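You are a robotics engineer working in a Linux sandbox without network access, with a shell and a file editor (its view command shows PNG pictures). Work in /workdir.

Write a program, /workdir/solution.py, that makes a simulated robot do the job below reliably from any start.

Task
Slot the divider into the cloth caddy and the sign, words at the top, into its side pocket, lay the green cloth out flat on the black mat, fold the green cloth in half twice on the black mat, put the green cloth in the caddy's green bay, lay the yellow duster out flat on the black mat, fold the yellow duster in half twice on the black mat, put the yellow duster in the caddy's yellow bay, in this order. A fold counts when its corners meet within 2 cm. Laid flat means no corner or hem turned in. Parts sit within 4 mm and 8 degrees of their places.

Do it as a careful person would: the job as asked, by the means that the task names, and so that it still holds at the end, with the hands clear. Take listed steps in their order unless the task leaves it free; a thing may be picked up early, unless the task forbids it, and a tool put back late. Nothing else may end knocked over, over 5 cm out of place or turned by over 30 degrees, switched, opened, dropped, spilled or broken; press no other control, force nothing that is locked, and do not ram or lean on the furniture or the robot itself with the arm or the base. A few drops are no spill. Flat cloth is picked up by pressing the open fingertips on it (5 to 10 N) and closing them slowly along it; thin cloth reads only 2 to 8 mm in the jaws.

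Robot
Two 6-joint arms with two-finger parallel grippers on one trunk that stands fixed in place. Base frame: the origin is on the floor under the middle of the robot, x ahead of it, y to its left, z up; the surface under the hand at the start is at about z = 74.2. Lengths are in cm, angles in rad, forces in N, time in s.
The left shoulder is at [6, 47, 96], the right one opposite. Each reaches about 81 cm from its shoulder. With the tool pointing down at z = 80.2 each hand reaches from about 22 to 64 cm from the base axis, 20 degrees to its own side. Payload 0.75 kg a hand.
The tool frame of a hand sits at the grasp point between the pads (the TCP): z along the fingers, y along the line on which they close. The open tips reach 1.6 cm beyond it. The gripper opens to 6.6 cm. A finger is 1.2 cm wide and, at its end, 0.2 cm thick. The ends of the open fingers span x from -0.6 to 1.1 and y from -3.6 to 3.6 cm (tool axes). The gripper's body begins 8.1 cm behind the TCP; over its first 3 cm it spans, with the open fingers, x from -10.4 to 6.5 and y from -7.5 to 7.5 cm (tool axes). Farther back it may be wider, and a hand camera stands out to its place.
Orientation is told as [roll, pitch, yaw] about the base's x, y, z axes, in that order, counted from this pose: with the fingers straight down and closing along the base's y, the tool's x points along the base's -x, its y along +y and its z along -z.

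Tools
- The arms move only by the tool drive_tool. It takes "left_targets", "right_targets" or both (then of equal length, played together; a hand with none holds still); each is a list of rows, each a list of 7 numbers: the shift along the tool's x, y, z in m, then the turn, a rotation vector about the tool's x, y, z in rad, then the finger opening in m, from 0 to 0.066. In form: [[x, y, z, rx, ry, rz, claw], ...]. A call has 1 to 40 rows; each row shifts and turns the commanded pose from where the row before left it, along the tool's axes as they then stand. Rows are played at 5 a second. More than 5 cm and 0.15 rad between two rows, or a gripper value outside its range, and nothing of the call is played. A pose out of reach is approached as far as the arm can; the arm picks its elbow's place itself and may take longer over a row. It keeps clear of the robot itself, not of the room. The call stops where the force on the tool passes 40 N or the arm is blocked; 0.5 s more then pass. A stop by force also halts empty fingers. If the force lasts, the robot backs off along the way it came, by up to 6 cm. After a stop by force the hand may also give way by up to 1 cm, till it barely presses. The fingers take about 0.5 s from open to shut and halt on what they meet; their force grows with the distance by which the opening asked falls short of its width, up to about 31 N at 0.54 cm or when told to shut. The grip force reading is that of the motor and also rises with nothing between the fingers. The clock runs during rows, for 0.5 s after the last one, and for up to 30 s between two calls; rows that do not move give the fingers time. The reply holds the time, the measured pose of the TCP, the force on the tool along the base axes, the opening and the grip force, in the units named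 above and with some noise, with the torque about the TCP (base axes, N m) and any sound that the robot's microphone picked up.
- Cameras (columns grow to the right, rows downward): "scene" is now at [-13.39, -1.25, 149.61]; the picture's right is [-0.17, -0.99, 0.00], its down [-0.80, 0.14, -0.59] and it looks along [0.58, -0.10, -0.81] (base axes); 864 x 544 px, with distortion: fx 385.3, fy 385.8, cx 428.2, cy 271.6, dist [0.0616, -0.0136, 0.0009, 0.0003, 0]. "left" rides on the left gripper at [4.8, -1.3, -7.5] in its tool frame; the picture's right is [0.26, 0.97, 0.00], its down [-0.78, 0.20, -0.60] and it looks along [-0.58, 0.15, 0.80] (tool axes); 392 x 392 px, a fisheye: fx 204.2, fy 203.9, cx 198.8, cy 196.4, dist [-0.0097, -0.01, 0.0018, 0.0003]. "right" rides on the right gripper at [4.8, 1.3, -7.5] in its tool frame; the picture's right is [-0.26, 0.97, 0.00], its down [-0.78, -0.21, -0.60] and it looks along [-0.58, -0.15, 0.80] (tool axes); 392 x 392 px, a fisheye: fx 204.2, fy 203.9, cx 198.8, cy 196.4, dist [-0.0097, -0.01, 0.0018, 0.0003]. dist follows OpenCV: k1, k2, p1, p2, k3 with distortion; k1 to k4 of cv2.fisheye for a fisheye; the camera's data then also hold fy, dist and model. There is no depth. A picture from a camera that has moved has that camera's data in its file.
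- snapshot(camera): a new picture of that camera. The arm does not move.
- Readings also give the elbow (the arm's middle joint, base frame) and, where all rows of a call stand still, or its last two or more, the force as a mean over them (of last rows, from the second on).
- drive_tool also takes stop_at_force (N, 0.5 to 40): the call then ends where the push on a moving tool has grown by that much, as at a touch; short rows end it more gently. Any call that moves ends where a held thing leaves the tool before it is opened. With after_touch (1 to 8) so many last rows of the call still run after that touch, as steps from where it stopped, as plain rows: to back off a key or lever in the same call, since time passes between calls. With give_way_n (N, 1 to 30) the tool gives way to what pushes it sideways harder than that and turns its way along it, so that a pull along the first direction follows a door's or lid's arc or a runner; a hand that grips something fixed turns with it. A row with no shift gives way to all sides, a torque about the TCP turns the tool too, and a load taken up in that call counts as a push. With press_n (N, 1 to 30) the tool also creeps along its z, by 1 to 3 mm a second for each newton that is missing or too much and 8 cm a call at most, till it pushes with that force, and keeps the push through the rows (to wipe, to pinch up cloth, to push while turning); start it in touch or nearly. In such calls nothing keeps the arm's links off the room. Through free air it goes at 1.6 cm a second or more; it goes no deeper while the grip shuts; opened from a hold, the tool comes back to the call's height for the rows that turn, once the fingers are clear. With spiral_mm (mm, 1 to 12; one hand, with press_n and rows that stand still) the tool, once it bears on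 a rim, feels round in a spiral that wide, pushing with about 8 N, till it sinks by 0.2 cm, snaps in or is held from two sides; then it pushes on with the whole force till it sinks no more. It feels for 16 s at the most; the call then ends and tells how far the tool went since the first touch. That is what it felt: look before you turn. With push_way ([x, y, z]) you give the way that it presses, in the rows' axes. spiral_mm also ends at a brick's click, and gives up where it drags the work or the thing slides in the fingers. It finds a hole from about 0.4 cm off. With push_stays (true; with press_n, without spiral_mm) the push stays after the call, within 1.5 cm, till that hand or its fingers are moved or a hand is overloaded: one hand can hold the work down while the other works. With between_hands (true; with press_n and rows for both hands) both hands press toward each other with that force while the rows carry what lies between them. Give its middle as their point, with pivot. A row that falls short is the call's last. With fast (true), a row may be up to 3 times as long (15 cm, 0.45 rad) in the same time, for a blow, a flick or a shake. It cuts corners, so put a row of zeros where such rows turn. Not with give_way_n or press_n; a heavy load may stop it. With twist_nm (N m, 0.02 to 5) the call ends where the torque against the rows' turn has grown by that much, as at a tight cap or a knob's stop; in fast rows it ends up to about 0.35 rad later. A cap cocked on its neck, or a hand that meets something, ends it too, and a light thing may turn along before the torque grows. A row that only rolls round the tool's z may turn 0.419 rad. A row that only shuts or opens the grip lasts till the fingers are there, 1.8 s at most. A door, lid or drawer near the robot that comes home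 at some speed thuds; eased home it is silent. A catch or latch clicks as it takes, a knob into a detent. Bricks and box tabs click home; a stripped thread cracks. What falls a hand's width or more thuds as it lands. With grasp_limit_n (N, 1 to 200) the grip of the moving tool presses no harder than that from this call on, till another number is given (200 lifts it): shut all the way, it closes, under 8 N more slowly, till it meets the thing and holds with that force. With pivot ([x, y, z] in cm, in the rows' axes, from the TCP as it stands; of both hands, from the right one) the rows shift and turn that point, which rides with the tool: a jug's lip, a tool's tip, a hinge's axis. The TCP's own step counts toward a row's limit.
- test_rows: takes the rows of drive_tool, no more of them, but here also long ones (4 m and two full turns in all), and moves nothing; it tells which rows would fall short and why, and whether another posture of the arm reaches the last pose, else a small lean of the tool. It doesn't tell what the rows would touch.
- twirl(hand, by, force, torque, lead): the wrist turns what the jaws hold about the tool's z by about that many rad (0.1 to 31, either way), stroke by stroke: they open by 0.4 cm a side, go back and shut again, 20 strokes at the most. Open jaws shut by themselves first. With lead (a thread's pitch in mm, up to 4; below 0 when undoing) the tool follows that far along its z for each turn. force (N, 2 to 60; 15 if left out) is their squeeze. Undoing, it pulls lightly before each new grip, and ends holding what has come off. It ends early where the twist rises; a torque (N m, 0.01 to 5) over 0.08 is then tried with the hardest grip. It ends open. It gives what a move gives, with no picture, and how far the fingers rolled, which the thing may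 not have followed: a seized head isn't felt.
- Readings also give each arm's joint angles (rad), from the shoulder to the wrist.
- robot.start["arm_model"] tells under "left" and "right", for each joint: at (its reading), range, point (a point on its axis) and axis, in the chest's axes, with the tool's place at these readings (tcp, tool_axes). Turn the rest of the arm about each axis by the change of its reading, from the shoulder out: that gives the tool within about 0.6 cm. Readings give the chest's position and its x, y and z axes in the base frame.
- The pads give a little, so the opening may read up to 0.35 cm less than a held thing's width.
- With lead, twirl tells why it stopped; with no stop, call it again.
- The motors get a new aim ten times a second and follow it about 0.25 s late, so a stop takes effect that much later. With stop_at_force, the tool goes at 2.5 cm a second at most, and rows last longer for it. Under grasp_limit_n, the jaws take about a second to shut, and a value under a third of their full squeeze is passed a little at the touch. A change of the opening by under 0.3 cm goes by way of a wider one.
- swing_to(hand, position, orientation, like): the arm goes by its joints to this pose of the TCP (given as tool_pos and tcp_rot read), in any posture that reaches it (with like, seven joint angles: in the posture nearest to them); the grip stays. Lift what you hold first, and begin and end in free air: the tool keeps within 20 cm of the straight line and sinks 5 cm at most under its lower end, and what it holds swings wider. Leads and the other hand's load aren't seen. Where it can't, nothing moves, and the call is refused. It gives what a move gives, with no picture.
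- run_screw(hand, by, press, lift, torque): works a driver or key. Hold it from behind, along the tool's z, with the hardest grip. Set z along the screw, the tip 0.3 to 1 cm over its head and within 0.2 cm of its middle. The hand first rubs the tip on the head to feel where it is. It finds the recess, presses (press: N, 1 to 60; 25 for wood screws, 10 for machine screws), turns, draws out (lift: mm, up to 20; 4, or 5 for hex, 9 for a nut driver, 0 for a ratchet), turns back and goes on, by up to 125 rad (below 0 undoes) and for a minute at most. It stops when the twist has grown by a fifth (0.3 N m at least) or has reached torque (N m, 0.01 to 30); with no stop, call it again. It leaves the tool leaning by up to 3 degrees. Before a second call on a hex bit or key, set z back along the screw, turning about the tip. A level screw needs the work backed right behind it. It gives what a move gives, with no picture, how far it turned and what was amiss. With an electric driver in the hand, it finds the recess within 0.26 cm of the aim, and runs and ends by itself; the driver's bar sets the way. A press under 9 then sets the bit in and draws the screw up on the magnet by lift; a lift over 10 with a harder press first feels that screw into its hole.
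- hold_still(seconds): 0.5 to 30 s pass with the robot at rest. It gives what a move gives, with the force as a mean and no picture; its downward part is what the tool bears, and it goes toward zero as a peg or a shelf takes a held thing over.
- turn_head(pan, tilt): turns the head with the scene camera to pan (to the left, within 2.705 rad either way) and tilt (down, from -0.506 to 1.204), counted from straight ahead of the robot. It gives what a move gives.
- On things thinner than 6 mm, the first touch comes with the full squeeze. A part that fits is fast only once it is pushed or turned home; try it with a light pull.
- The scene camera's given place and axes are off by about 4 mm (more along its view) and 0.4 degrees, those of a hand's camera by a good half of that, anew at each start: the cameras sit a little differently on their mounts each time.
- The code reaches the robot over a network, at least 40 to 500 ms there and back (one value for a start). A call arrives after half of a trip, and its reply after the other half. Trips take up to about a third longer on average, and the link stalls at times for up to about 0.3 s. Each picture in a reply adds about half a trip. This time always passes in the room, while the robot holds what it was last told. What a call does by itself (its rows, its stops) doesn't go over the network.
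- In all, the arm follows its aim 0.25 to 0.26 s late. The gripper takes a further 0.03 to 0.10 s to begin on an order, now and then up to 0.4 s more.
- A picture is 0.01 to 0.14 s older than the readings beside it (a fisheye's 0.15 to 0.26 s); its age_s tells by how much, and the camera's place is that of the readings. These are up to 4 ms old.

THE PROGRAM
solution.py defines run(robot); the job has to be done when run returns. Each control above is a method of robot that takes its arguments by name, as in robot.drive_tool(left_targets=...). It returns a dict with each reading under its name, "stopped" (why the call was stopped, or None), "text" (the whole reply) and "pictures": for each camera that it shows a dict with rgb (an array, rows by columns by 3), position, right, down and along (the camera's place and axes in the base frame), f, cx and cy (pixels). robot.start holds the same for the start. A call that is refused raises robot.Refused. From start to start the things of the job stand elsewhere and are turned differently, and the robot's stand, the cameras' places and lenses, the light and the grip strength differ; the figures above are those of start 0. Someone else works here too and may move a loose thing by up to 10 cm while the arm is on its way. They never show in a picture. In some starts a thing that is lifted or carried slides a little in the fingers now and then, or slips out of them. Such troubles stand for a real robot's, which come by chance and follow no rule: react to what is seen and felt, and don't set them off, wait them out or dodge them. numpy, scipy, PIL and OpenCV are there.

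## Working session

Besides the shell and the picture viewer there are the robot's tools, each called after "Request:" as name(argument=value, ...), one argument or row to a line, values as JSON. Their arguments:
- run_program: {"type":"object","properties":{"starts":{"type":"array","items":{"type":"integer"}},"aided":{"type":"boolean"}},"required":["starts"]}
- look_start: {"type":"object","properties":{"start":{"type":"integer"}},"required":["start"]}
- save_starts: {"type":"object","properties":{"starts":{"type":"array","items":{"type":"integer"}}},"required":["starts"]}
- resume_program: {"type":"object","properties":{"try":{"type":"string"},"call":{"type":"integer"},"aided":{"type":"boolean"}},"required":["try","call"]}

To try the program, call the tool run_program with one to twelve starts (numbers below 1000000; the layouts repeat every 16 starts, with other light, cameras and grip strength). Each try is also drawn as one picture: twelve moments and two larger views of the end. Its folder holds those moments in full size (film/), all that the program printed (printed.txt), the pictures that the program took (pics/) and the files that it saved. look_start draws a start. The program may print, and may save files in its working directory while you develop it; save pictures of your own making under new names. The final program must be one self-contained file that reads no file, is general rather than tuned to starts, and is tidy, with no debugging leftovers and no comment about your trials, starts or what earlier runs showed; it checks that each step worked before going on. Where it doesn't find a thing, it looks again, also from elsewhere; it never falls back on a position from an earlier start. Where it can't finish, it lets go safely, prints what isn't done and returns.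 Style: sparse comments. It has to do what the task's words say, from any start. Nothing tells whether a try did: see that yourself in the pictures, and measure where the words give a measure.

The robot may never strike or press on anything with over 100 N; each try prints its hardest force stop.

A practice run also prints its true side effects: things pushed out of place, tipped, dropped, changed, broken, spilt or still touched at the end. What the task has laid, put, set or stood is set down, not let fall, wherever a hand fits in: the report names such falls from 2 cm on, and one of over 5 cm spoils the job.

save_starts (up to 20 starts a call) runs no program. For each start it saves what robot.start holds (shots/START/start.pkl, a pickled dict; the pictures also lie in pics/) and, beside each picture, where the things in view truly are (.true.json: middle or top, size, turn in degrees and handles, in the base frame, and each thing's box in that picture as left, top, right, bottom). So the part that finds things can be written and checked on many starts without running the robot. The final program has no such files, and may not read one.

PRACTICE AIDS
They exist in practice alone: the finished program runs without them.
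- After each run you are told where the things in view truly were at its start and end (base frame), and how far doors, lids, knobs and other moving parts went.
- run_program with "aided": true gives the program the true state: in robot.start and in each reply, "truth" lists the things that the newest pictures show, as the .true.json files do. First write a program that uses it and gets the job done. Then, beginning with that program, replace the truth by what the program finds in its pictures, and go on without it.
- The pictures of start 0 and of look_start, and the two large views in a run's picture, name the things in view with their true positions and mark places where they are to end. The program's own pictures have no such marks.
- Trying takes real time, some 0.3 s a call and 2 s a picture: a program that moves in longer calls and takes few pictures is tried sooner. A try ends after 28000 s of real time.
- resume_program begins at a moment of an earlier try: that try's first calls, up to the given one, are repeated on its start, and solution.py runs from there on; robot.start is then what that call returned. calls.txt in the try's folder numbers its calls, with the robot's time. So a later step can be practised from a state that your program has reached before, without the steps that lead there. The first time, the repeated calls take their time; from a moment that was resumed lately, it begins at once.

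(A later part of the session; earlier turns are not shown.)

View /workdir/v/a.png

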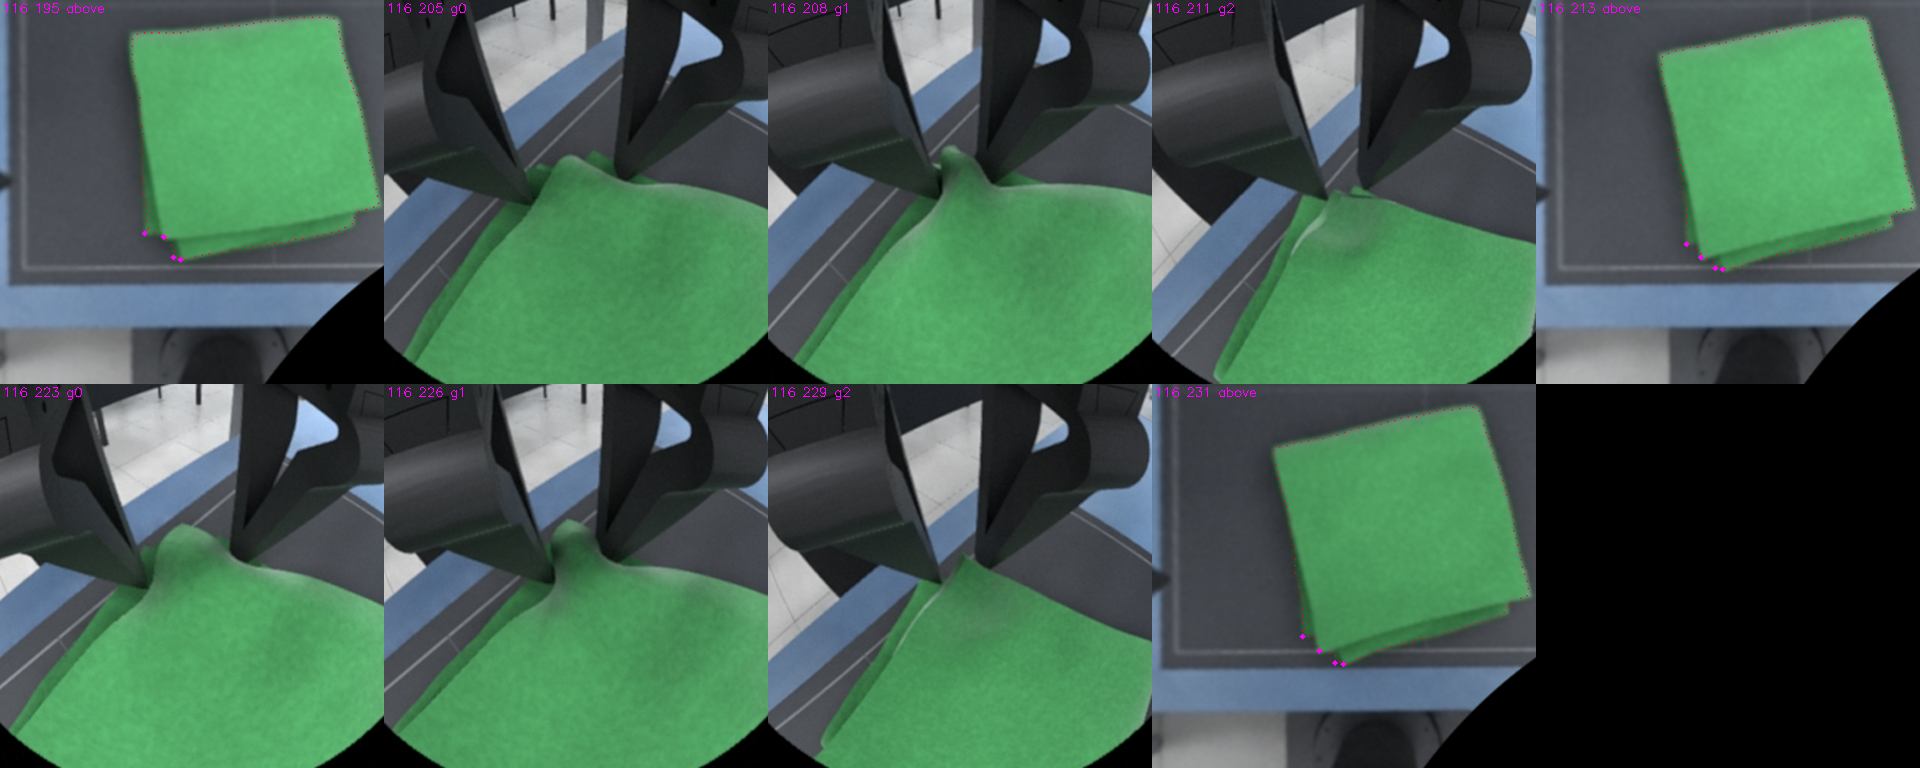

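```bash
cd /workdir; grep -c Traceback runs/08[689]_*/log.txt | grep -v ":0"; sed -n '/^M g f1 4[0-9][0-9]/,$p' runs/089_start118/log.txt | cut -c1-230 | head -60; echo; grep -n -B14 -A6 "blocked" runs/089_start120/log.txt | cut -c1-230 | head -50
```

```text
runs/086_start86/log.txt:1
runs/086_start87/log.txt:1
runs/086_start88/log.txt:1
runs/086_start89/log.txt:1
runs/086_start90/log.txt:1
runs/086_start91/log.txt:1
runs/086_start92/log.txt:1
runs/086_start93/log.txt:1
runs/086_start94/log.txt:1
runs/086_start96/log.txt:1
runs/086_start97/log.txt:1
runs/086_start99/log.txt:1
runs/088_start100/log.txt:1
runs/088_start101/log.txt:1
runs/088_start102/log.txt:1
runs/088_start103/log.txt:1
runs/088_start104/log.txt:1
runs/088_start105/log.txt:1
runs/088_start106/log.txt:1
runs/088_start107/log.txt:1
runs/088_start108/log.txt:1
runs/088_start109/log.txt:1
runs/088_start110/log.txt:1
runs/088_start111/log.txt:1
runs/089_start112/log.txt:1
runs/089_start113/log.txt:1
runs/089_start114/log.txt:1
runs/089_start115/log.txt:1
runs/089_start116/log.txt:1
runs/089_start117/log.txt:1
runs/089_start118/log.txt:1
runs/089_start119/log.txt:1
runs/089_start120/log.txt:1
runs/089_start121/log.txt:1
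runs/089_start122/log.txt:1
runs/089_start123/log.txt:1
M g f1 428 t837 WORST 1.9 [1.6 0.6 0.8] [-0.6  0.5  0.6] box [15.6 28.6] at [-16.7   2.6]
   neat 1 15.59 28.6 0.919
M   cross 0 0 [-1.  13.3]
M   leans [0.55, 0.0] [31.3 -5.2] [41.6 -4.7]
   locate left [ 0.24 -0.48] [-0.18  0.04] 45 0.091 1512
   locate right [-0.36 -0.36] [-0.04  0.02] 60 0.133 906
   touch [array([0.36, 0.37]), array([-0.11,  0.16])]
   touch [array([0.1, 0.1]), array([-0.13,  0.15])]
   touch [array([0.05, 0.12]), array([-0.25,  0.31])]
M   bar 42.60488069284195 0.35 -4.0
LOOK 457 t 886.3 wall 1625 held [] area 0.3 (0.29, [[30.1, 0.3, 75.3], [31.4, 0.5, 74.6], [33.5, 3.9, 76.0], [31.9, 1.9, 76.0]])
     [((32.7, -13.3), 91, 0.82), ((46.4, -10.9), 91, 0.65), ((46.1, 2.3), 96, 0.79), ((34.7, 3.8), 137, 0.0), ((29.7, -0.1), 118, 0.19)]
M g f2 457 t886 XY 5.0 3d 5.0 [-1.3 -0.2  0.7] [2.1 3.4 1.4] [0.5 1.4 1.4] box [16.6 16.6] at [-16.    8.2]
   neat 2 16.57 16.62 0.846
   neat 1 16.57 16.62 0.846
M   AGAIN
   square 0.297 [16.62 16.57] [0.89 1.95 3.23 2.82] True
   locate left [-0.48 -0.06] [-0.01 -0.09] 81 0.01 1287
   pinched left 0.64 at [36.23  3.88] [-0.15 -0.45  0.71] [ 2.4 -4.5 13.5] 900.0
LOOK 468 t 911.5 wall 1665 held ['left'] area 0.44 (0.46, [[33.3, -3.3, 74.8], [44.6, 17.9, 74.5], [38.5, 33.5, 75.7], [35.6, 11.6, 74.5]])
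     [((32.9, -3.7), 88, 0.74), ((41.1, 1.0), 132, 0.01), ((48.8, 18.8), 114, 0.2), ((40.1, 31.8), 125, 0.04), ((36.6, 32.4), 71, 0.23), ((30.1, 2.9), 138, 0.01)]
   locate right [-0.42  0.42] [-0.12 -0.14] 48 0.022 1320
   pinched right 0.4 at [30.73  0.85] [ 0.45 -0.01 -0.04] [ 1.6  0.6 11.8] 924.9
   span 33.0 32.5
   span 35.0 34.0
   spread 33.4 hem False leading [ 0.67 -1.  ] middle -4.963246516682623
LOOK 482 t 938.8 wall 1713 held ['left', 'right'] area 0.5 (0.45, [[51.6, -25.4, 75.7], [36.0, -3.0, 74.7], [52.3, 9.2, 74.5], [36.3, -8.4, 74.5]])
     [((36.1, -8.8), 98, 0.3), ((52.8, -25.6), 73, 0.18), ((54.2, -22.9), 157, 0.0), ((53.6, 12.0), 72, 0.32), ((48.1, 11.2), 134, 0.02), ((35.5, -3.0), 94, 0.69)]
   hem 0.36 [53.64 12.05] [35.49 -2.95]
   locate left [ 0.3  -0.48] [ 0.02 -0.08] 41 0.037 1280
   locate right [0.   0.42] [-0.14 -0.11] 63 0.01 1378
   pinched left 0.73 at [51.43 12.11] [-0.3  -0.65  0.48] [-3.9  2.4  9.4] 964.5
   pinched right 0.53 at [36.66 -2.02] [ 0.43 -0.51  0.02] [ 1.5 -0.1 11.3] 964.5
   span 21.0 20.5
   span 23.0 21.9
   spread 21.3 hem False leading [-1. -1.] middle -4.963246516682623
LOOK 500 t 980.2 wall 1794 held ['left', 'right'] area 0.8 (0.76, [[30.3, -13.2, 74.6], [56.7, -16.1, 76.6], [56.0, 6.0, 74.7], [39.0, 13.2, 74.3]])
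     [((29.9, -13.5), 91, 0.82), ((57.7, -15.6), 96, 0.9), ((59.4, 3.4), 112, 0.23), ((57.7, 6.6), 93, 0.15), ((38.6, 13.1), 97, 0.84)]
   hem 1.7 [38.61 13.09] [ 29.95 -13.47]
   hem 1.1 [ 29.95 -13.47] [ 57.75 -15.63]
   locate left [-0.84  0.  ] [0.07 0.03] 69 0.024 1301
   locate right [-1.02  0.3 ] [0. 0.] 0 0.017 1376
   pinched left 0.42 at [37.87 11.79] [0.2  0.09 0.16] [ 2.1 -1.2 10.8] 1002.9
   pinched right 0.4 at [ 30.14 -11.98] [ 0.3  -0.16  0.13] [1.9 0.4 8.7] 1002.9
   span 26.6 25.3
   spread 24.7 hem True leading [-1. -1.] middle -4.963246516682623
LOOK 519 t 1022.9 wall 1858 held [] area 1.03 (0.99, [[29.1, -18.2, 74.6], [56.5, -18.5, 75.0], [56.9, 9.2, 74.5], [29.4, 8.9, 74.5]])
     [((28.6, -18.6), 92, 0.64), ((56.8, -18.7), 94, 0.7), ((56.7, 9.3), 92, 0.83), ((28.8, 8.9), 96, 0.87)]
   square 1.026 [28.25 28.5 ] [0.55 0.35 0.55 0.55] True
M g flat0 519 t1022 open 0.99 sides [27.1 27.4 27.7 27.5] z [0.4 0.8 0.3 0.3] box [28.2 28.5] at [-4.7  1.8]
M   short [0.55 0.35 0.55 0.55]
   locate left [ 0.   -0.36] [0.12 0.03] 94 0.031 1114
   locate right [-0.24  0.36] [-0.01 -0.1 ] 61 0.036 1180
   touch [array([-0.24,  0.38]), array([0.32, 0.32])]
   touch [array([-0.16,  0.2 ]), array([0.29, 0.29])]
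   touch [array([-0.02,  0.19]), array([0.01, 0.2 ])]
   pinched left 0.64 at [42.23  7.3 ] [-0.26  0.18  0.25] [-3.1  2.8 14. ] 1046.2
   pinched right 0.4 at [ 42.23 -16.55] [-0.26 -0.17  0.08] [ 1.7 -0.4 11.6] 1046.2
LOOK 540 t 1064.2 wall 1945 held [] area 0.53 (0.51, [[30.4, -17.2, 75.1], [30.9, -17.3, 74.5], [31.5, 10.3, 74.6], [30.8, 9.9, 74.8]])
     [((30.3, -17.6), 97, 0.66), ((44.6, -17.7), 88, 0.96), ((45.2, 10.0), 82, 0.59), ((34.7, 10.7), 179, 0.0), ((30.0, 10.1), 90, 0.62)]

127-   pinched right 0.39 at [ 45.57 -12.65] [-0.15 -0.14  0.31] [ 1.1  2.4 13.3] 473.2
128-LOOK 294 t 489.2 wall 790 held [] area 0.54 (0.53, [[32.4, -18.7, 74.9], [30.3, -17.0, 75.2], [30.6, 10.3, 74.5], [30.3, 8.6, 75.4]])
129-     [((30.1, -16.6), 135, 0.0), ((32.8, -18.7), 146, 0.0), ((45.1, -17.7), 91, 0.8), ((44.6, 9.9), 78, 0.6), ((30.4, 10.3), 93, 0.83)]
130-M g f1 294 t489 WORST 2.7 [-0.3 -1.7  0.9] [-2.1  1.7  0.3] box [15.8 29. ] at [-16.8  -2.7]
131-   neat 1 15.77 29.04 0.917
132-M   cross 0 0 [-0.6 14.2]
133-M   leans [0.55, 0.07] [31.2 -5.2] [42.  -5.4]
134-   locate left [ 0.12 -0.12] [-0.21  0.02] 49 0.151 1514
135-   locate right [-0.24 -0.48] [-0.01 -0.02] 77 0.053 884
136-   touch [array([0.06, 0.12]), array([-0.12,  0.42])]
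137-   touch [array([0.1 , 0.16]), array([-0.19,  0.32])]
138-   touch [array([-0.02,  0.07]), array([0.06, 0.07])]
139-   ! 310 508.5 ['stopped in row 3 (left hand): the held thing left the tool; the commanded pose is now the measured one']
140-M   bar 42.87541022427403 0.35 -6.0
141:   ! 317 522.5 ['left hand out of reach, approached as far as the arm can: row 1 (row 1: the arm would meet the other arm; short by 3.8 cm and 0.017 rad)', 'right hand out of reach, approached as far as the arm can: row 1 (row
142:M   mishap 317 stopped in row 1 (left hand): the arm was blocked (arm near 
143-LOOK 325 t 536.1 wall 899 held [] area 0.32 (0.32, [[34.8, -19.5, 74.5], [34.1, -16.1, 75.2], [34.7, -1.8, 74.5], [36.8, -2.6, 76.9]])
144-     [((35.2, -19.7), 125, 0.02), ((46.8, -21.8), 115, 0.16), ((49.4, -18.3), 166, 0.0), ((50.6, -15.4), 124, 0.06), ((47.2, -5.7), 117, 0.03), ((34.1, -1.8), 83, 0.73), ((33.7, -7.5), 140, 0.01), ((34.0, -14.8), 138, 0.0)]
145-M g f2 325 t536 XY 17.7 3d 17.7 [-0.1 17.7  0. ] [-0.7  3.4  0.7] [ 2.  16.9  2.4] box [17.2 19.4] at [-12.6  -8.5]
146-   neat 2 17.18 19.37 0.764
147-   neat 1 17.18 19.37 0.764
148-M   AGAIN
```

```bash
cd /workdir; cat src/e_plates.py
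```

```text
class Plate:
    """A rigid slab; its frame is centred, with x along its width, y through it and z up."""

    def __init__(self, name, size, colour, seat=None, mouth=0.0, holds=(), bite=0.0, feet=()):
        self.name, self.size, self.colour = name, np.array(size), colour
        self.seat, self.mouth, self.holds, self.bite, self.feet = seat, mouth, holds, bite, feet
        self.corners = np.array([[x, y, z] for x in (-1, 1) for y in (-1, 1) for z in (-1, 1)]) * self.size / 2
        self.pose = None

    def edges(self, pose, eye, step=0.4):
        return Edges.silhouette(np.zeros(3), self.size, pose.inverse() @ eye, self.colour, ANY ^ self.colour, step)

    def distance(self, points, pose=None):
        return box_distance(points, self.pose if pose is None else pose, self.size)

    def outline(self, view, pose):
        mask = np.zeros(view.classes.shape, np.uint8)
        pixels = view.project(pose @ self.edges(pose, view.pos, 0.6).points)
        cv2.fillConvexPoly(mask, cv2.convexHull(np.round(np.clip(pixels, -2000, 2000) * 8).astype(np.int32)), 1, shift=3)
        return mask > 0

    def refine(self, view, pose, freedom, spread, reaches):
        """Fits the outline with the pose free to move by the twists in freedom."""
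        def placed(x):
            return pose.twisted(x @ freedom)

        x, fitted, _ = fit_edges(view, lambda x: self.edges(placed(x), view.pos),
                                 lambda x: lambda p: view.project(placed(x) @ p), np.zeros(len(spread)), spread, reaches)
        return placed(x), fitted

    def match(self, view, pose, mask, known):
        drawn = self.outline(view, pose) & known
        return (drawn & mask).sum() / max((drawn | mask).sum(), 1)

    def worded(self, view, pose):
        """The pose with its z towards the words, where the picture tells."""
        eye = unit(pose.inverse() @ view.pos)
        patch = np.array([[x, np.sign(eye[1]) * self.size[1] / 2, z] for x in np.linspace(-1.7, 1.7, 12) for z in np.linspace(0.8, 2.8, 9)])
        grey = np.where(view.classes & (WHITE | DARK | TABLE), np.log(view.rgb.mean(-1) + 5), np.nan).astype(np.float32)
        top, bottom = (np.std(sample(grey, view.project(pose @ (patch * [1, 1, end])))) for end in (1, -1))
        P('   worded', round(eye[1], 2), round(top, 3), round(bottom, 3))
        return pose @ OVER if abs(eye[1]) > 0.3 and bottom > 1.5 * top + 0.02 else pose


def holding_at(pose, held):
    """Tool pose that puts a held thing at pose."""
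    return (pose @ held.inverse()).opened(0.0)


ON_TABLE = np.eye(6)[[0, 1, 5]]
STANDING, ON_SIDE, LYING = np.eye(3), turn([0, np.pi / 2, 0]), turn([np.pi / 2, 0, 0])
OVER = Pose(np.zeros(3), turn([0, np.pi, 0]))


class Fitter:
    """Puts the divider and the sign in their places."""

    def __init__(self, world):
        self.world, self.rig = world, world.rig
        self.divider = Plate("divider", (17.8, 1.2, 5.0), RED, level((0, 0), 2.7, np.pi / 2), 3.8, (-3.2, -4.2, -5.2), 0.7,
                             ((3, 0, 0), (-3, 0, 0)))
        self.sign = Plate("sign", (5.0, 1.2, 7.0), WHITE, level((0, -10.32), 3.7, 0.0), 2.8, (0.0, -0.8), 0.2, ((0, 0, -2),))
        self.plates = (self.divider, self.sign)

    def find(self, plate, view):
        """The plate at rest on the table, or None."""
        world = self.world
        mask = view.classes == plate.colour
        if plate.colour == WHITE:
            tray = world.caddy @ Pose([0, -1, 1.8])
            mask &= ~Plate("caddy", np.add(TRAY_SIZE, (1.5, 3.5, 0.5)), WHITE).outline(view, tray)
            mask = morph(morph(mask, cv2.MORPH_OPEN, 1), cv2.MORPH_CLOSE, 2)
        hiding = RED | GREEN | YELLOW if plate.colour == WHITE else WHITE | GREEN | YELLOW
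        best = 0.55, None
        for blob in blobs(mask, 40):
            middle = view.on_plane(np.argwhere(blob)[:, ::-1].mean(0), SURFACE + 2.5)
            if world.plan.value(world.table, middle) < 0.5 or blob.sum() > 150 * (view.focal[0] / norm(middle - view.pos)) ** 2:
                continue
            if plate.colour == RED:
                blob = mask & (ndi.distance_transform_edt(~blob) < 7 * view.focal[0] / norm(middle - view.pos))
            known = blob | ((view.classes > 0) & ((view.classes & hiding) == 0))
            pixels = np.argwhere(blob)[:, ::-1]
            for rest in (STANDING, LYING, ON_SIDE)[:3 if plate is self.sign else 2]:
                z = SURFACE + np.abs(rest[2] @ plate.size) / 2
                spots = view.on_plane(pixels[::max(1, len(pixels) // 300)], z)
                centre = cv2.minAreaRect(spots[:, :2].astype(np.float32))[0]
                guesses = [Pose(at(centre, z), turn(UP * yaw) @ rest) for yaw in np.arange(0, np.pi, np.pi / 18)]
                if plate.pose is not None and abs(abs(plate.pose.axes[2] @ rest[2]) - 1) < 0.01:
                    guesses.append(plate.pose)
                guesses.sort(key=lambda g: -plate.match(view, g, blob, known))
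                for guess in guesses[:3]:
                    pose, _ = plate.refine(view, guess, ON_TABLE, [3, 3, 0.3], (12, 6, 3, 2))
                    score = plate.match(view, pose, blob, known) + 0.03 * (rest is STANDING)
                    if score > best[0]:
                        best = score, pose
        return plate.worded(view, best[1]) if best[1] and plate is self.sign else best[1]

    def look(self):
        view = self.world.overview()
        self.world.track_caddy(view)
        for plate in self.plates:
            plate.pose = self.seated(plate, view) or self.find(plate, view)
        self.cloths = self.world.plan.classes(view, SURFACE + 1) & (GREEN | YELLOW) > 0
        self.cloths &= ~self.world.plan.fill(rectangle(self.world.caddy, TRAY_SIZE, 2))

    def seated(self, plate, view):
        """The plate's pose if it stands at or just above its seat."""
        seat = self.world.caddy @ plate.seat
        for rise in (0.0, 1.5, 3.0):
            pose, _ = plate.refine(view, seat.raised(rise), np.eye(6), [0.15, 0.15, 2, 0.1, 0.1, 0.02], (5, 3, 2))
            drawn = view.classes[plate.outline(view, pose)]
            drawn = drawn[drawn > 0]
            if len(drawn) > 40 and pose.pos[2] > seat.pos[2] - 0.6 and (drawn == TABLE).mean() < 0.12 and (
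                    drawn == plate.colour).mean() > (0.5 if plate is self.sign else 0.75):
                return pose
        return None

    def clearance(self, arm, pose, plate):
        points = pose @ arm.body(pose.grip)
        gaps = [other.distance(points) for other in self.plates if other is not plate and other.pose is not None]
        return min(gaps + [self.world.caddy_gap(points)])

    def grasps(self, arm, plate, pose):
        """Ways of taking a standing plate by its top edge, the best first."""
        found = []
        top = pose.pos[2] + np.abs(pose.axes[2] @ plate.size) / 2
        for yaw in angle_of(left_of(pose.axes[:, 1])) + np.array([0, np.pi]):
            outward = np.sign(left_of(heading(yaw)) @ heading(arm.bearing(pose.pos)))
            for hold, lean, cant in product(plate.holds, np.arange(0, 0.65, 0.1), (0, 0.1, 0.2, 0.3, 0.4)):
                axes = hand_axes(yaw, lean, cant * outward)
                grasp = Pose(at(pose.pos[:2] + hold * heading(yaw), top - plate.bite), axes, 3.6)
                if arm.reaches(grasp, slack=0.4) and arm.reaches(grasp.raised(5), slack=0.1):
                    gap = min(self.clearance(arm, grasp.raised(z), plate) for z in (0, 2, 4))
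                    if gap > 0.3 and (arm is self.rig.left or self.seat_for(plate, self.gripped(grasp, pose))):
                        cost = lean + 3 * cant + 0.15 * abs(hold) + 0.3 * abs(arm.roll(grasp)) + max(1.5 - gap, 0)
                        found.append((cost, grasp))
        return [grasp for _, grasp in sorted(found, key=lambda f: f[0])]

    @staticmethod
    def gripped(tool, pose):
        """The plate's pose in the hand once the pads have squared it up."""
        held = tool.inverse() @ pose
        square = turn(np.cross(held.axes[:, 1], [0, np.sign(held.axes[1, 1]), 0]))
        return Pose(square @ held.pos * [1, 0, 1], square @ held.axes)

    @staticmethod
    def faced(arm, held, pose, rise):
        """Pose, or pose with the other face to the front, if the hand can lower the plate there; else None."""
        options = []
        for half in (0, np.pi):
            turned = pose @ level((0, 0), 0.0, half)
            tool = turned @ held.inverse()
            if arm.reaches(tool, tool.raised(rise), slack=0.5):
                options.append((abs(arm.roll(tool)), turned))
        return min(options, key=lambda o: o[0])[1] if options else None

    def seat_for(self, plate, held):
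        return self.faced(self.rig.right, held, self.world.caddy @ plate.seat, plate.mouth + 3)

    def approach(self, arm, pose):
        here = arm.goal
        height = max(pose.pos[2], SURFACE + 14)
        path = [pose]
        if norm((here.pos - pose.pos)[:2]) > 4:
            over = pose.raised(height - pose.pos[2])
            while not arm.reaches(over) and norm(over.pos - pose.pos) < 20:
                over = over.shifted(unit(at(arm.shoulder - pose.pos, 0.0)))
            path = [here.raised(max(height - here.pos[2], 0))] * int(here.pos[2] < height - 1) + [over, pose]
        self.rig.move({arm: path})

    def pick(self, arm, plate):
        """Takes the plate and lifts it a little; gives its pose in the hand, or None."""
        rig = self.rig
        for _ in range(3):
            grasps = self.grasps(arm, plate, plate.pose)
            if not grasps:
                return None
            self.approach(arm, grasps[0].raised(5))
            rig.settle(arm)
            view = self.world.close_up(arm)
            expected, plate.pose = plate.pose, self.seated(plate, view) or self.find(plate, view)
            if plate.pose is None or plate.pose.axes[2, 2] < 0.8:
                return None
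            if norm(plate.pose.pos - expected.pos) < 1.0 and abs(plate.pose.axes[:, 1] @ expected.axes[:, 1]) > 0.99:
                break
        grasps = self.grasps(arm, plate, plate.pose)
        if not grasps:
            return None
        grasp = grasps[0].twisted(view.tool.twist_to(arm.pose))
        rig.move({arm: [grasp.raised(4), grasp]}, 8)
        rig.settle(arm, within=0.15)
        rig.grip({arm: 1.9})
        rig.grip({arm: 0.0}, 4, rest=2)
        if not self.holding(arm):
            rig.grip({arm: 3.6})
            rig.move({arm: arm.goal.raised(5)})
            return None
        held = self.gripped(arm.pose, plate.pose)
        rig.move({arm: arm.goal.raised(1.5)}, 6)
        return self.in_hand(arm, plate, held)[0]

    def holding(self, arm):
        return 0.6 < arm.width < 1.6

    def in_hand(self, arm, plate, held):
        """The plate's pose in the hand as the hand's camera shows it, and that picture."""
        if not self.holding(arm):
            return None, None
        view = self.world.close_up(arm, learn=False)
        if plate.colour == RED:
            view.classes = view.unmasked
        freedom = np.kron(np.eye(2), view.tool.axes.T)
        pose = view.tool @ held
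        freedom[3:, :3] = np.cross(view.tool.axes.T, pose.pos - view.tool.pos)
        fits = [plate.refine(view, pose, freedom, [1.5, 0.3, 1.5, 0.03, 0.3, 0.03], reaches)
                for reaches in ((6, 3, 2, 2), (24, 16, 8, 4, 2, 2))]
        pose = fits[int(fits[1][1] > fits[0][1] + 3)][0]
        return view.tool.inverse() @ pose, view

    def carry(self, arm, plate, held, target):
        """Lifts the plate over what is in its way and brings it above target."""
        here = arm.goal
        bottom = lambda tool: (tool @ held @ plate.corners)[:, 2].min()
        height = SURFACE + (8.2 if plate is self.divider else 6.5)
        up = here.raised(max(height - bottom(here), 0))
        while not arm.reaches(up) and norm(up.pos - here.pos) < 14:
            up = up.shifted(0.5 * unit(at(arm.shoulder - here.pos, 0.0)))
        return self.rig.move({arm: [up, target.raised(max(height - bottom(target), 0)), target]}, (10, 15, 8))

    def insert(self, plate, held):
        """Gives the plate's pose in the hand if it is still there."""
        rig, arm, world = self.rig, self.rig.right, self.world
        seat, depth = self.seat_for(plate, held), plate.mouth - TRAY_FLOOR
        if seat is None:
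            return held
        in_caddy, aside = world.caddy.inverse() @ seat, Pose([0, -5 * (plate is self.sign), depth + 2.2])
        self.carry(arm, plate, held, holding_at(world.caddy @ aside @ in_caddy, held))
        for attempt in range(4):
            before = world.caddy
            world.track_caddy(world.overview())
            if world.caddy is not before:
                P('   caddy moved',before.twist_to(world.caddy))
                rig.move({arm: holding_at(world.caddy @ aside @ in_caddy, held)}, 8)
            seat, (held, view) = world.caddy @ in_caddy, self.in_hand(arm, plate, held)
            if held is None or not arm.reaches(*(holding_at(seat.raised(z), held) for z in (0, depth + 1.6))):
                return held
            target = holding_at(seat, held).twisted(view.tool.twist_to(arm.pose))
            rig.move({arm: [target.raised(depth + 1.6), target.raised(depth + 0.7)]}, (6, 3))
            rig.settle(arm, within=0.08, angle=0.007, rounds=6, weights=(1, 1, 0.2))
            if not self.holding(arm):
                return None
            P('   miss',arm.pose.twist_to(target.raised(depth+.7))*[1,1,1,57,57,57],view.fitted)
            rig.move({arm: target.raised(depth - 1.2)}, 2.5, stop_at_force=7)
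            P('   down',arm.pose.twist_to(target)*[1,1,1,57,57,57],depth,bool(rig.reply['stopped']),arm.force)
            if attempt > 1 and arm.pose.pos[2] - target.pos[2] > depth - 0.7:
                rig.press({arm: [arm.aim] * 4}, 5, spiral_mm=3)
            if attempt < 2 or 0.15 < arm.pose.pos[2] - target.pos[2] < depth - 0.7:
                rig.press({arm: [arm.aim] * 14}, 7)
                P('   press',arm.pose.twist_to(target)*[1,1,1,57,57,57],arm.force)
            held, view = self.in_hand(arm, plate, held)
            if held is None:
                return None
            P('   SEAT',(view.tool @ held).twist_to(seat)*[1,1,1,57,57,57],view.fitted)
            if self.misplaced(plate, view.tool @ held, seat) < 0.8 or attempt and arm.pose.pos[2] - target.pos[2] < depth - 1.1:
                rig.grip({arm: 2.4}, 4)
                rig.move({arm: arm.goal.raised(7)}, 10)
                return None
            rise = target.pos[2] + depth + 2.2 - arm.goal.pos[2]
            rig.move({arm: [arm.goal.raised(rise), holding_at(world.caddy @ aside @ in_caddy, held)]}, 6)
        return self.in_hand(arm, plate, held)[0]

    @staticmethod
    def misplaced(plate, pose, seat):
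        """How far the worst corner of the plate stands above its place."""
        return (pose @ plate.corners)[:, 2].max() - (seat @ plate.corners)[:, 2].max()

    def stand_on_mat(self, arm, plate, held):
        """Stands the plate where the right hand can take it."""
        rig, world = self.rig, self.world
        free, places = world.plan.distance(self.cloths), []
        for x, y, yaw in product(np.arange(-13, 8, 2.5), np.arange(-9, 10, 3.0), np.radians([70, 90, 110])):
            place = self.faced(arm, held, world.mat @ level((x, y), plate.size[2] / 2, yaw), 6)
            if place is not None:
                line = place @ np.outer(np.linspace(-0.5, 0.5, 9), [plate.size[0], 0, 0])
                gaps = [p.distance(line) for p in self.plates if p is not plate and p.pose is not None]
                gap = min(gaps + [world.plan.value(free, line).min(),
                                  2 * self.clearance(arm, holding_at(place, held).opened(3.6), plate)])
                if gap > 2:
                    places.append((norm(place.pos - rig.right.shoulder) + 2 * max(6 - gap, 0), place))
        places = [place for _, place in sorted(places, key=lambda p: p[0])]
        place = next((p for p in places if self.grasps(rig.right, plate, p)), places[0] if places else plate.pose)
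        self.carry(arm, plate, held, holding_at(place.raised(2), held))
        held = self.in_hand(arm, plate, held)[0]
        if held is not None:
            self.set_down(arm, holding_at(place, held))

    def set_down(self, arm, tool):
        rig = self.rig
        rig.move({arm: tool.raised(1.2)}, 6)
        rig.settle(arm)
        rig.move({arm: tool.raised(-0.7)}, 2.5, stop_at_force=6)
        rig.grip({arm: 3.2}, 3)
        rig.move({arm: arm.goal.raised(5)}, 8)

    def loose_grasps(self, arm, plate):
        """Ways of taking a fallen plate that leave its top edge free for the other hand, the best first."""
        pose, found = plate.pose, []
        lying = abs(pose.axes[2, 1]) > 0.5
        across = pose.axes[:, 2 * (plate is self.divider) if lying else 1]
        z = max(pose.pos[2] + np.abs(pose.axes[2]) @ plate.size / 2 - 2.0, SURFACE + 0.1)
        for foot, half, lean in product(plate.feet, (0, np.pi), LEANS):
            grasp = tips_at(at(pose @ foot, z), hand_axes(angle_of(left_of(across)) + half, lean), OPEN if lying else 3.6)
            if arm.reaches(grasp, grasp.raised(5), slack=0.2):
                crowded = max(1 - self.clearance(arm, grasp, plate), 0)
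                found += [(abs(lean) + 0.3 * abs(arm.roll(grasp)) + crowded, grasp)] * (crowded < 1.2)
        return [grasp for _, grasp in sorted(found, key=lambda f: f[0])]

    def meeting(self, arm, plate, held):
        """Poses in which the other hand takes the plate by its top edge, and the plate's pose in that hand."""
        other, grasps, best = self.rig.other(arm), [], (np.inf, None)
        for pose, yaw, lean in product((held, held @ OVER)[:1 + (plate is self.divider)], (0, np.pi), (0, 0.3, -0.3)):
            grasp = Pose(at(plate.holds[0] * heading(yaw), plate.size[2] / 2 - plate.bite - 0.2), hand_axes(yaw, lean))
            if gap((arm, Pose(np.zeros(3), grip=OPEN)), (other, (pose @ grasp).opened(5.0))) > 1.0:
                grasps.append((pose @ grasp, grasp.inverse(), abs(lean)))
        for x, yaw, lean, cant in product((37, 42), np.arange(-3, 3, 0.4), np.arange(-0.6, 1.5, 0.25), np.arange(-0.8, 0.9, 0.2)):
            giving = Pose([x, 0, SURFACE + 19], hand_axes(yaw, lean, cant), 0.0)
            for grasp, taken, cost in grasps if arm.slack(giving) > 1.5 else ():
                taking = (giving @ grasp).opened(5.0)
                for hand, pose in ((arm, giving), (other, taking)):
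                    cost += 4 * (1 + pose.axes[2, 2]) ** 2 + 0.4 * hand.side * pose.axes[1, 2]
                if cost < best[0] and min(other.slack(taking.shifted(-back * taking.axes[:, 2])) for back in (0, 7)) > 1.5:
                    best = cost, (giving, taking, taken)
        return best[1]

    def hand_over(self, arm, plate, giving, taking, taken):
        rig, other = self.rig, self.rig.other(arm)
        rig.move({arm: giving}, 12)
        rig.move({other: [taking.shifted(-7 * taking.axes[:, 2] + 10 * other.side * np.eye(3)[1]), taking.shifted(-7 * taking.axes[:, 2])]}, 15)
        rig.settle(arm, other)
        DBG_plate(self, other, 'meet')
        rig.move({other: taking}, 5, stop_at_force=12)
        rig.grip({other: 0.0}, 4, rest=2)
        if not self.holding(other):
            rig.move({other: [other.goal.opened(5.0), other.goal.shifted(-7 * taking.axes[:, 2], 5.0)]}, 8)
            rig.park(other)
            return False
        rig.grip({arm: min(arm.width + 2, OPEN)}, 4)
        rig.move({arm: arm.goal.shifted(-7 * giving.axes[:, 2])}, 8)
        rig.park(arm)
        held = self.in_hand(other, plate, taken)[0]
        if held is not None:
            self.stand_on_mat(other, plate, held)
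        return True

    def stand_up(self, plate):
        """Stands a fallen plate on the mat; one that cannot be handed over is laid there."""
        rig = self.rig
        arm = rig.right if self.loose_grasps(rig.right, plate) else rig.left
        own = np.zeros(6)
        for height in (7, 5):
            grasps = self.loose_grasps(arm, plate)
            if not grasps:
                return
            self.approach(arm, grasps[0].raised(height))
            rig.settle(arm)
            view = self.world.close_up(arm)
            plate.pose, own = self.find(plate, view) or plate.pose, view.tool.twist_to(arm.pose)
            DBG_plate(self, arm, 'loose', view, plate)
        grasp = (self.loose_grasps(arm, plate) or grasps)[0].twisted(own)
        rig.move({arm: grasp.raised(3)}, 6, stop_at_force=10)
        rig.settle(arm, within=0.15)
        rig.move({arm: grasp.raised(-0.3)}, 2.5, stop_at_force=8)
        rig.grip({arm: 0.0}, 4, rest=2)
        held, width = arm.pose.inverse() @ plate.pose.twisted(own), arm.width
        rig.move({arm: arm.goal.raised(3)}, 6)
        rig.move({arm: arm.reaching(arm.goal.tip + 7 * UP, arm.goal.facing)}, 10)
        P('M   loose', arm.name, width, arm.width, held.pos)
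        if arm.width < 0.6:
            return
        gripped = np.abs(held.axes[1]) @ plate.size
        meeting = abs(arm.width - gripped) < 0.6 and self.meeting(arm, plate, Pose(held.pos * [1, 0, 1], held.axes))
        if not meeting or not self.hand_over(arm, plate, *meeting):
            down = arm.reaching(at(self.world.mat.pos + [-8, 0, 0], SURFACE), -arm.side * 0.9, cant=0.5 * self.holding(arm), grip=0.0)
            rig.move({arm: [down.raised(14), down.raised(9)]}, 12)
            rig.move({arm: down}, 2.5, stop_at_force=6)
            rig.grip({arm: OPEN}, 4)

    def place(self, plate):
        rig, world = self.rig, self.world
        for attempt in range(9):
            self.look()
            P('M', plate.name, ROBOT[0].n, ROBOT[0].time, None if plate.pose is None else (plate.pose.pos, round(np.degrees(plate.pose.yaw)), plate.pose.axes[2]), {k: v for k, v in T(('red divider', 'white sign')[plate is self.sign]).items() if k in ('centre', 'tilt', 'yaw')})
            if plate.pose is None:
                world.glance((-0.4, 0.4)[attempt % 2], 0.15)
                self.look()
                world.glance(0.0, 0.0)
                if plate.pose is None:
                    continue
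            seat = world.caddy @ plate.seat
            if norm(plate.pose.pos - seat.pos) < 0.5 and self.misplaced(plate, plate.pose, seat) < 0.8:
                world.fitted.append(plate)
                return
            if plate.pose.axes[2, 2] < 0.8:
                self.stand_up(plate)
            else:
                arm = rig.right if self.grasps(rig.right, plate, plate.pose) else rig.left
                held = self.pick(arm, plate)
                if held is not None and arm is rig.right:
                    held = self.insert(plate, held)
                if held is not None:
                    self.stand_on_mat(arm, plate, held)
                elif plate.pose is not None and plate.pose.axes[2, 2] < 0.8:
                    self.stand_up(plate)
            rig.park()
        raise Trouble(f"the {plate.name} is not in its place")
```

```bash
cd /workdir; for f in runs/08[689]_*/log.txt; do tail -1 $f; grep -A30 Traceback $f | grep -E "^[A-Za-z_.]*(Error|Trouble|Refused)"; done | sort | uniq -c | sort -rn | head; grep -n -E "limit at 40" runs/08[689]_*/log.txt | cut -c1-150 | awk -F: '{print $1}' | uniq -c; grep -n -B12 -A8 "limit at 40" runs/089_start118/log.txt | cut -c1-200 | head -70; cat src/a_geom.py | head -30
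```

```text
     36 
      1 runs/086_start87/log.txt
     25 runs/088_start111/log.txt
      7 runs/089_start118/log.txt
      3 runs/089_start123/log.txt
263-     [((30.3, -17.6), 97, 0.66), ((44.6, -17.7), 88, 0.96), ((45.2, 10.0), 82, 0.59), ((34.7, 10.7), 179, 0.0), ((30.0, 10.1), 90, 0.62)]
264-M g f1 540 t1064 WORST 0.8 [-0.7 -0.4  0.2] [-0.5  0.1  0.6] box [15.4 28.5] at [-16.8   2.9]
265-   neat 1 15.38 28.54 0.938
266-M   cross 0 0 [-0.7 13.7]
267-M   leans [0.55, 0.0] [31.4 -4.6] [41.8 -4.2]
268-   locate left [ 0.18 -0.24] [-0.18  0.04] 44 0.106 1500
269-   locate right [-0.3 -0.3] [-0.03 -0.  ] 59 0.101 878
270-   touch [array([0.25, 0.36]), array([-0.14,  0.15])]
271-   touch [array([0.02, 0.17]), array([-0.13,  0.19])]
272-   touch [array([0.09, 0.25]), array([-0.09,  0.1 ])]
273-   ! 558 1089.8 ['stopped in row 7 (right hand): the held thing left the tool; the commanded pose is now the measured one']
274-M   bar 42.60488069284195 0.35 -4.0
275:   ! 562 1097.0 ['stopped in row 7 (right hand): the force on the tool passed its limit at 40 N (the readings are from after the stop); the commanded pose is now the measured one']
276-M   mishap 562 stopped in row 7 (right hand): the force on the tool passed 
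277:   ! 563 1098.2 ['left hand out of reach, approached as far as the arm can: row 1 (row 1: the arm would meet the other arm; short by 0.4 cm and 0.017 rad)', 'stopped in row 2 (right hand): the for
278:   ! 564 1099.5 ['left hand out of reach, approached as far as the arm can: row 1 (row 1: the arm would meet the other arm; short by 2.3 cm and 0.052 rad)', 'stopped in row 2 (right hand): the for
279-LOOK 569 t 1111.5 wall 2058 held [] area 0.42 (0.41, [[26.2, -13.1, 74.7], [26.8, -13.2, 74.3], [29.4, 7.8, 74.7], [28.8, 6.9, 74.6]])
280-     [((25.6, -13.3), 93, 0.72), ((40.2, -15.2), 80, 0.71), ((43.0, 9.2), 91, 0.85), ((28.0, 7.7), 90, 0.45), ((27.6, -4.1), 177, 0.0)]
281-M g f2 569 t1111 XY 21.2 3d 21.2 [ 2.  20.1  0.3] [-0.6  0.1  0.4] [ 2.6 21.   0.4] box [15.3 24.6] at [-19.9   3.6]
282-   neat 2 15.33 24.61 0.87
283-   neat 1 15.33 24.61 0.87
284-M   AGAIN
285-   square 0.419 [24.61 15.33] [0.48 0.61 0.97 3.15] False
286-   locate left [-0.96 -0.12] [0.16 0.03] 135 0.031 1276
287-   pinched left 0.44 at [43.13  7.75] [-0.38 -0.28  0.36] [-3.7  4.4 12.9] 1126.2
288:   ! 579 1129.2 ['stopped in row 6 (left hand): the force on the tool passed its limit at 40 N (the readings are from after the stop); the commanded pose is now the measured one']
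289-M   mishap 579 the cloth slipped
290-LOOK 583 t 1134.3 wall 2091 held [] area 0.46 (0.43, [[26.2, -13.1, 74.7], [26.8, -13.1, 74.3], [35.0, 13.2, 74.8], [29.7, 0.1, 76.4]])
291-     [((25.9, -13.2), 96, 0.79), ((40.7, -15.4), 79, 0.57), ((42.6, -4.6), 146, 0.0), ((43.2, -1.9), 166, 0.0), ((45.0, 2.8), 104, 0.36), ((41.6, 10.5), 127, 0.05), ((34.9, 13.2), 93, 0.72), ((30.
292-   square 0.457 [27.79 15.55] [0.9  1.55 5.06 2.94] False
293-   locate left [-0.24 -0.3 ] [ 0.08 -0.04] 88 0.023 1225
294-   pinched left 0.75 at [36.31 12.83] [-0.22 -0.41  0.2 ] [-1.  -1.4 12.2] 1149.3
295-   ! 593 1152.5 ['stopped in row 7 (left hand): the held thing left the tool; the commanded pose is now the measured one']
296-M   mishap 593 the cloth slipped
--
304-LOOK 610 t 1179.1 wall 2154 held [] area 0.43 (0.4, [[24.6, -2.2, 74.8], [25.3, -2.5, 74.3], [46.9, 11.8, 75.0], [33.5, 3.3, 76.2]])
305-     [((33.6, -13.4), 93, 0.69), ((47.0, -1.7), 127, 0.02), ((49.5, 6.1), 129, 0.05), ((46.8, 12.2), 88, 0.58), ((24.4, -2.2), 93, 0.85)]
306-   square 0.432 [26.82 14.81] [0.6  0.59 4.77 3.39] False
307-   locate left [-0.84 -0.42] [0.05 0.03] 109 0.041 1306
308-   pinched left 0.77 at [47.39 10.83] [-0.24 -0.5   0.21] [-1.9 -0.7 10.3] 1197.0
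309-   ! 619 1200.5 ['stopped in row 9 (left hand): the held thing left the tool; the commanded pose is now the measured one']
310-M   mishap 619 the cloth slipped
311-LOOK 623 t 1205.6 wall 2190 held [] area 0.43 (0.4, [[26.2, 1.4, 75.0], [26.8, 1.0, 74.5], [50.5, 10.0, 74.6], [34.8, 1.7, 76.4]])
312-     [((32.5, -11.7), 91, 0.66), ((51.8, -0.8), 115, 0.15), ((51.7, 2.0), 135, 0.0), ((50.0, 10.1), 96, 0.71), ((44.3, 10.6), 148, 0.0), ((26.2, 1.3), 100, 0.76)]
313-   square 0.428 [14.76 25.67] [0.71 3.53 2.76 0.72] False
314-   locate left [-0.48 -0.18] [-0.01  0.04] 151 0.022 1273
315-   pinched left 0.35 at [50.08  8.56] [-0.17 -0.37  0.16] [-0.7  0.4 11.6] 1218.4
316:   ! 631 1222.2 ['stopped in row 10 (left hand): the force on the tool passed its limit at 40 N (the readings are from after the stop); the commanded pose is now the measured one']
317-M   mishap 631 stopped in row 10 (left hand): the force on the tool passed 
318:   ! 633 1225.1 ['stopped in row 6 (left hand): the force on the tool passed its limit at 40 N (the readings are from after the stop); the commanded pose is now the measured one']
319-LOOK 639 t 1237.0 wall 2241 held [] area 0.37 (0.35, [[28.5, 4.0, 75.1], [29.0, 3.5, 74.5], [54.2, -1.0, 75.0], [36.0, -1.1, 76.4]])
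320-     [((31.1, -10.2), 90, 0.6), ((45.7, -6.5), 161, 0.0), ((49.5, -5.3), 166, 0.0), ((55.3, -4.0), 30, 0.0), ((44.2, 6.7), 124, 0.07), ((28.3, 4.1), 98, 0.69)]
321-   square 0.373 [14.6  25.39] [0.6  0.46 8.09 0.87] True
322-   locate left [-0.24 -0.3 ] [0.1  0.06] 207 0.011 1346
323-   pinched left 0.97 at [28.43  2.59] [ 0.3  -0.18  0.39] [-0.6  0.8 12.2] 1252.4
324:   ! 649 1257.9 ['stopped in row 13 (left hand): the force on the tool passed its limit at 40 N (the readings are from after the stop); the commanded pose is now the measured one']
325-M   mishap 649 stopped in row 13 (left hand): the force on the tool passed 
326-   ! 651 1261.9 ['stopped in row 10 (left hand): the arm was blocked; the commanded pose is now the measured one']
327-LOOK 658 t 1275.4 wall 2303 held [] area 0.56 (0.54, [[52.8, -5.4, 74.5], [29.5, -13.8, 74.9], [35.7, 12.8, 75.0], [31.2, -3.9, 75.3]])
328-     [((29.2, -14.0), 95, 0.81), ((50.0, -11.2), 149, 0.0), ((52.9, -5.2), 90, 0.7), ((47.3, -2.5), 174, 0.0), ((45.2, 0.7), 165, 0.0), ((44.1, 9.8), 123, 0.11), ((35.3, 12.8), 99, 0.68)]
329-Traceback (most recent call last):
330-  File "solution.py", line 2117, in run
331-    try: fn(ROBOT[0])
332-         ~~^^^^^^^^^^
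import re
from itertools import islice, product

import cv2
import numpy as np
from scipy import ndimage as ndi
from scipy.optimize import least_squares
from scipy.spatial.transform import Rotation

UP = np.array([0.0, 0.0, 1.0])
POINT_DOWN = np.diag([-1.0, 1.0, -1.0])


def unit(v):
    v = np.asarray(v, float)
    return v / np.maximum(np.linalg.norm(v, axis=-1, keepdims=True), 1e-9)


def norm(v):
    return float(np.linalg.norm(v))


def turn(vector):
    return cv2.Rodrigues(np.asarray(vector, float))[0]


def turn_of(matrix):
    return Rotation.from_matrix(matrix).as_rotvec()
```

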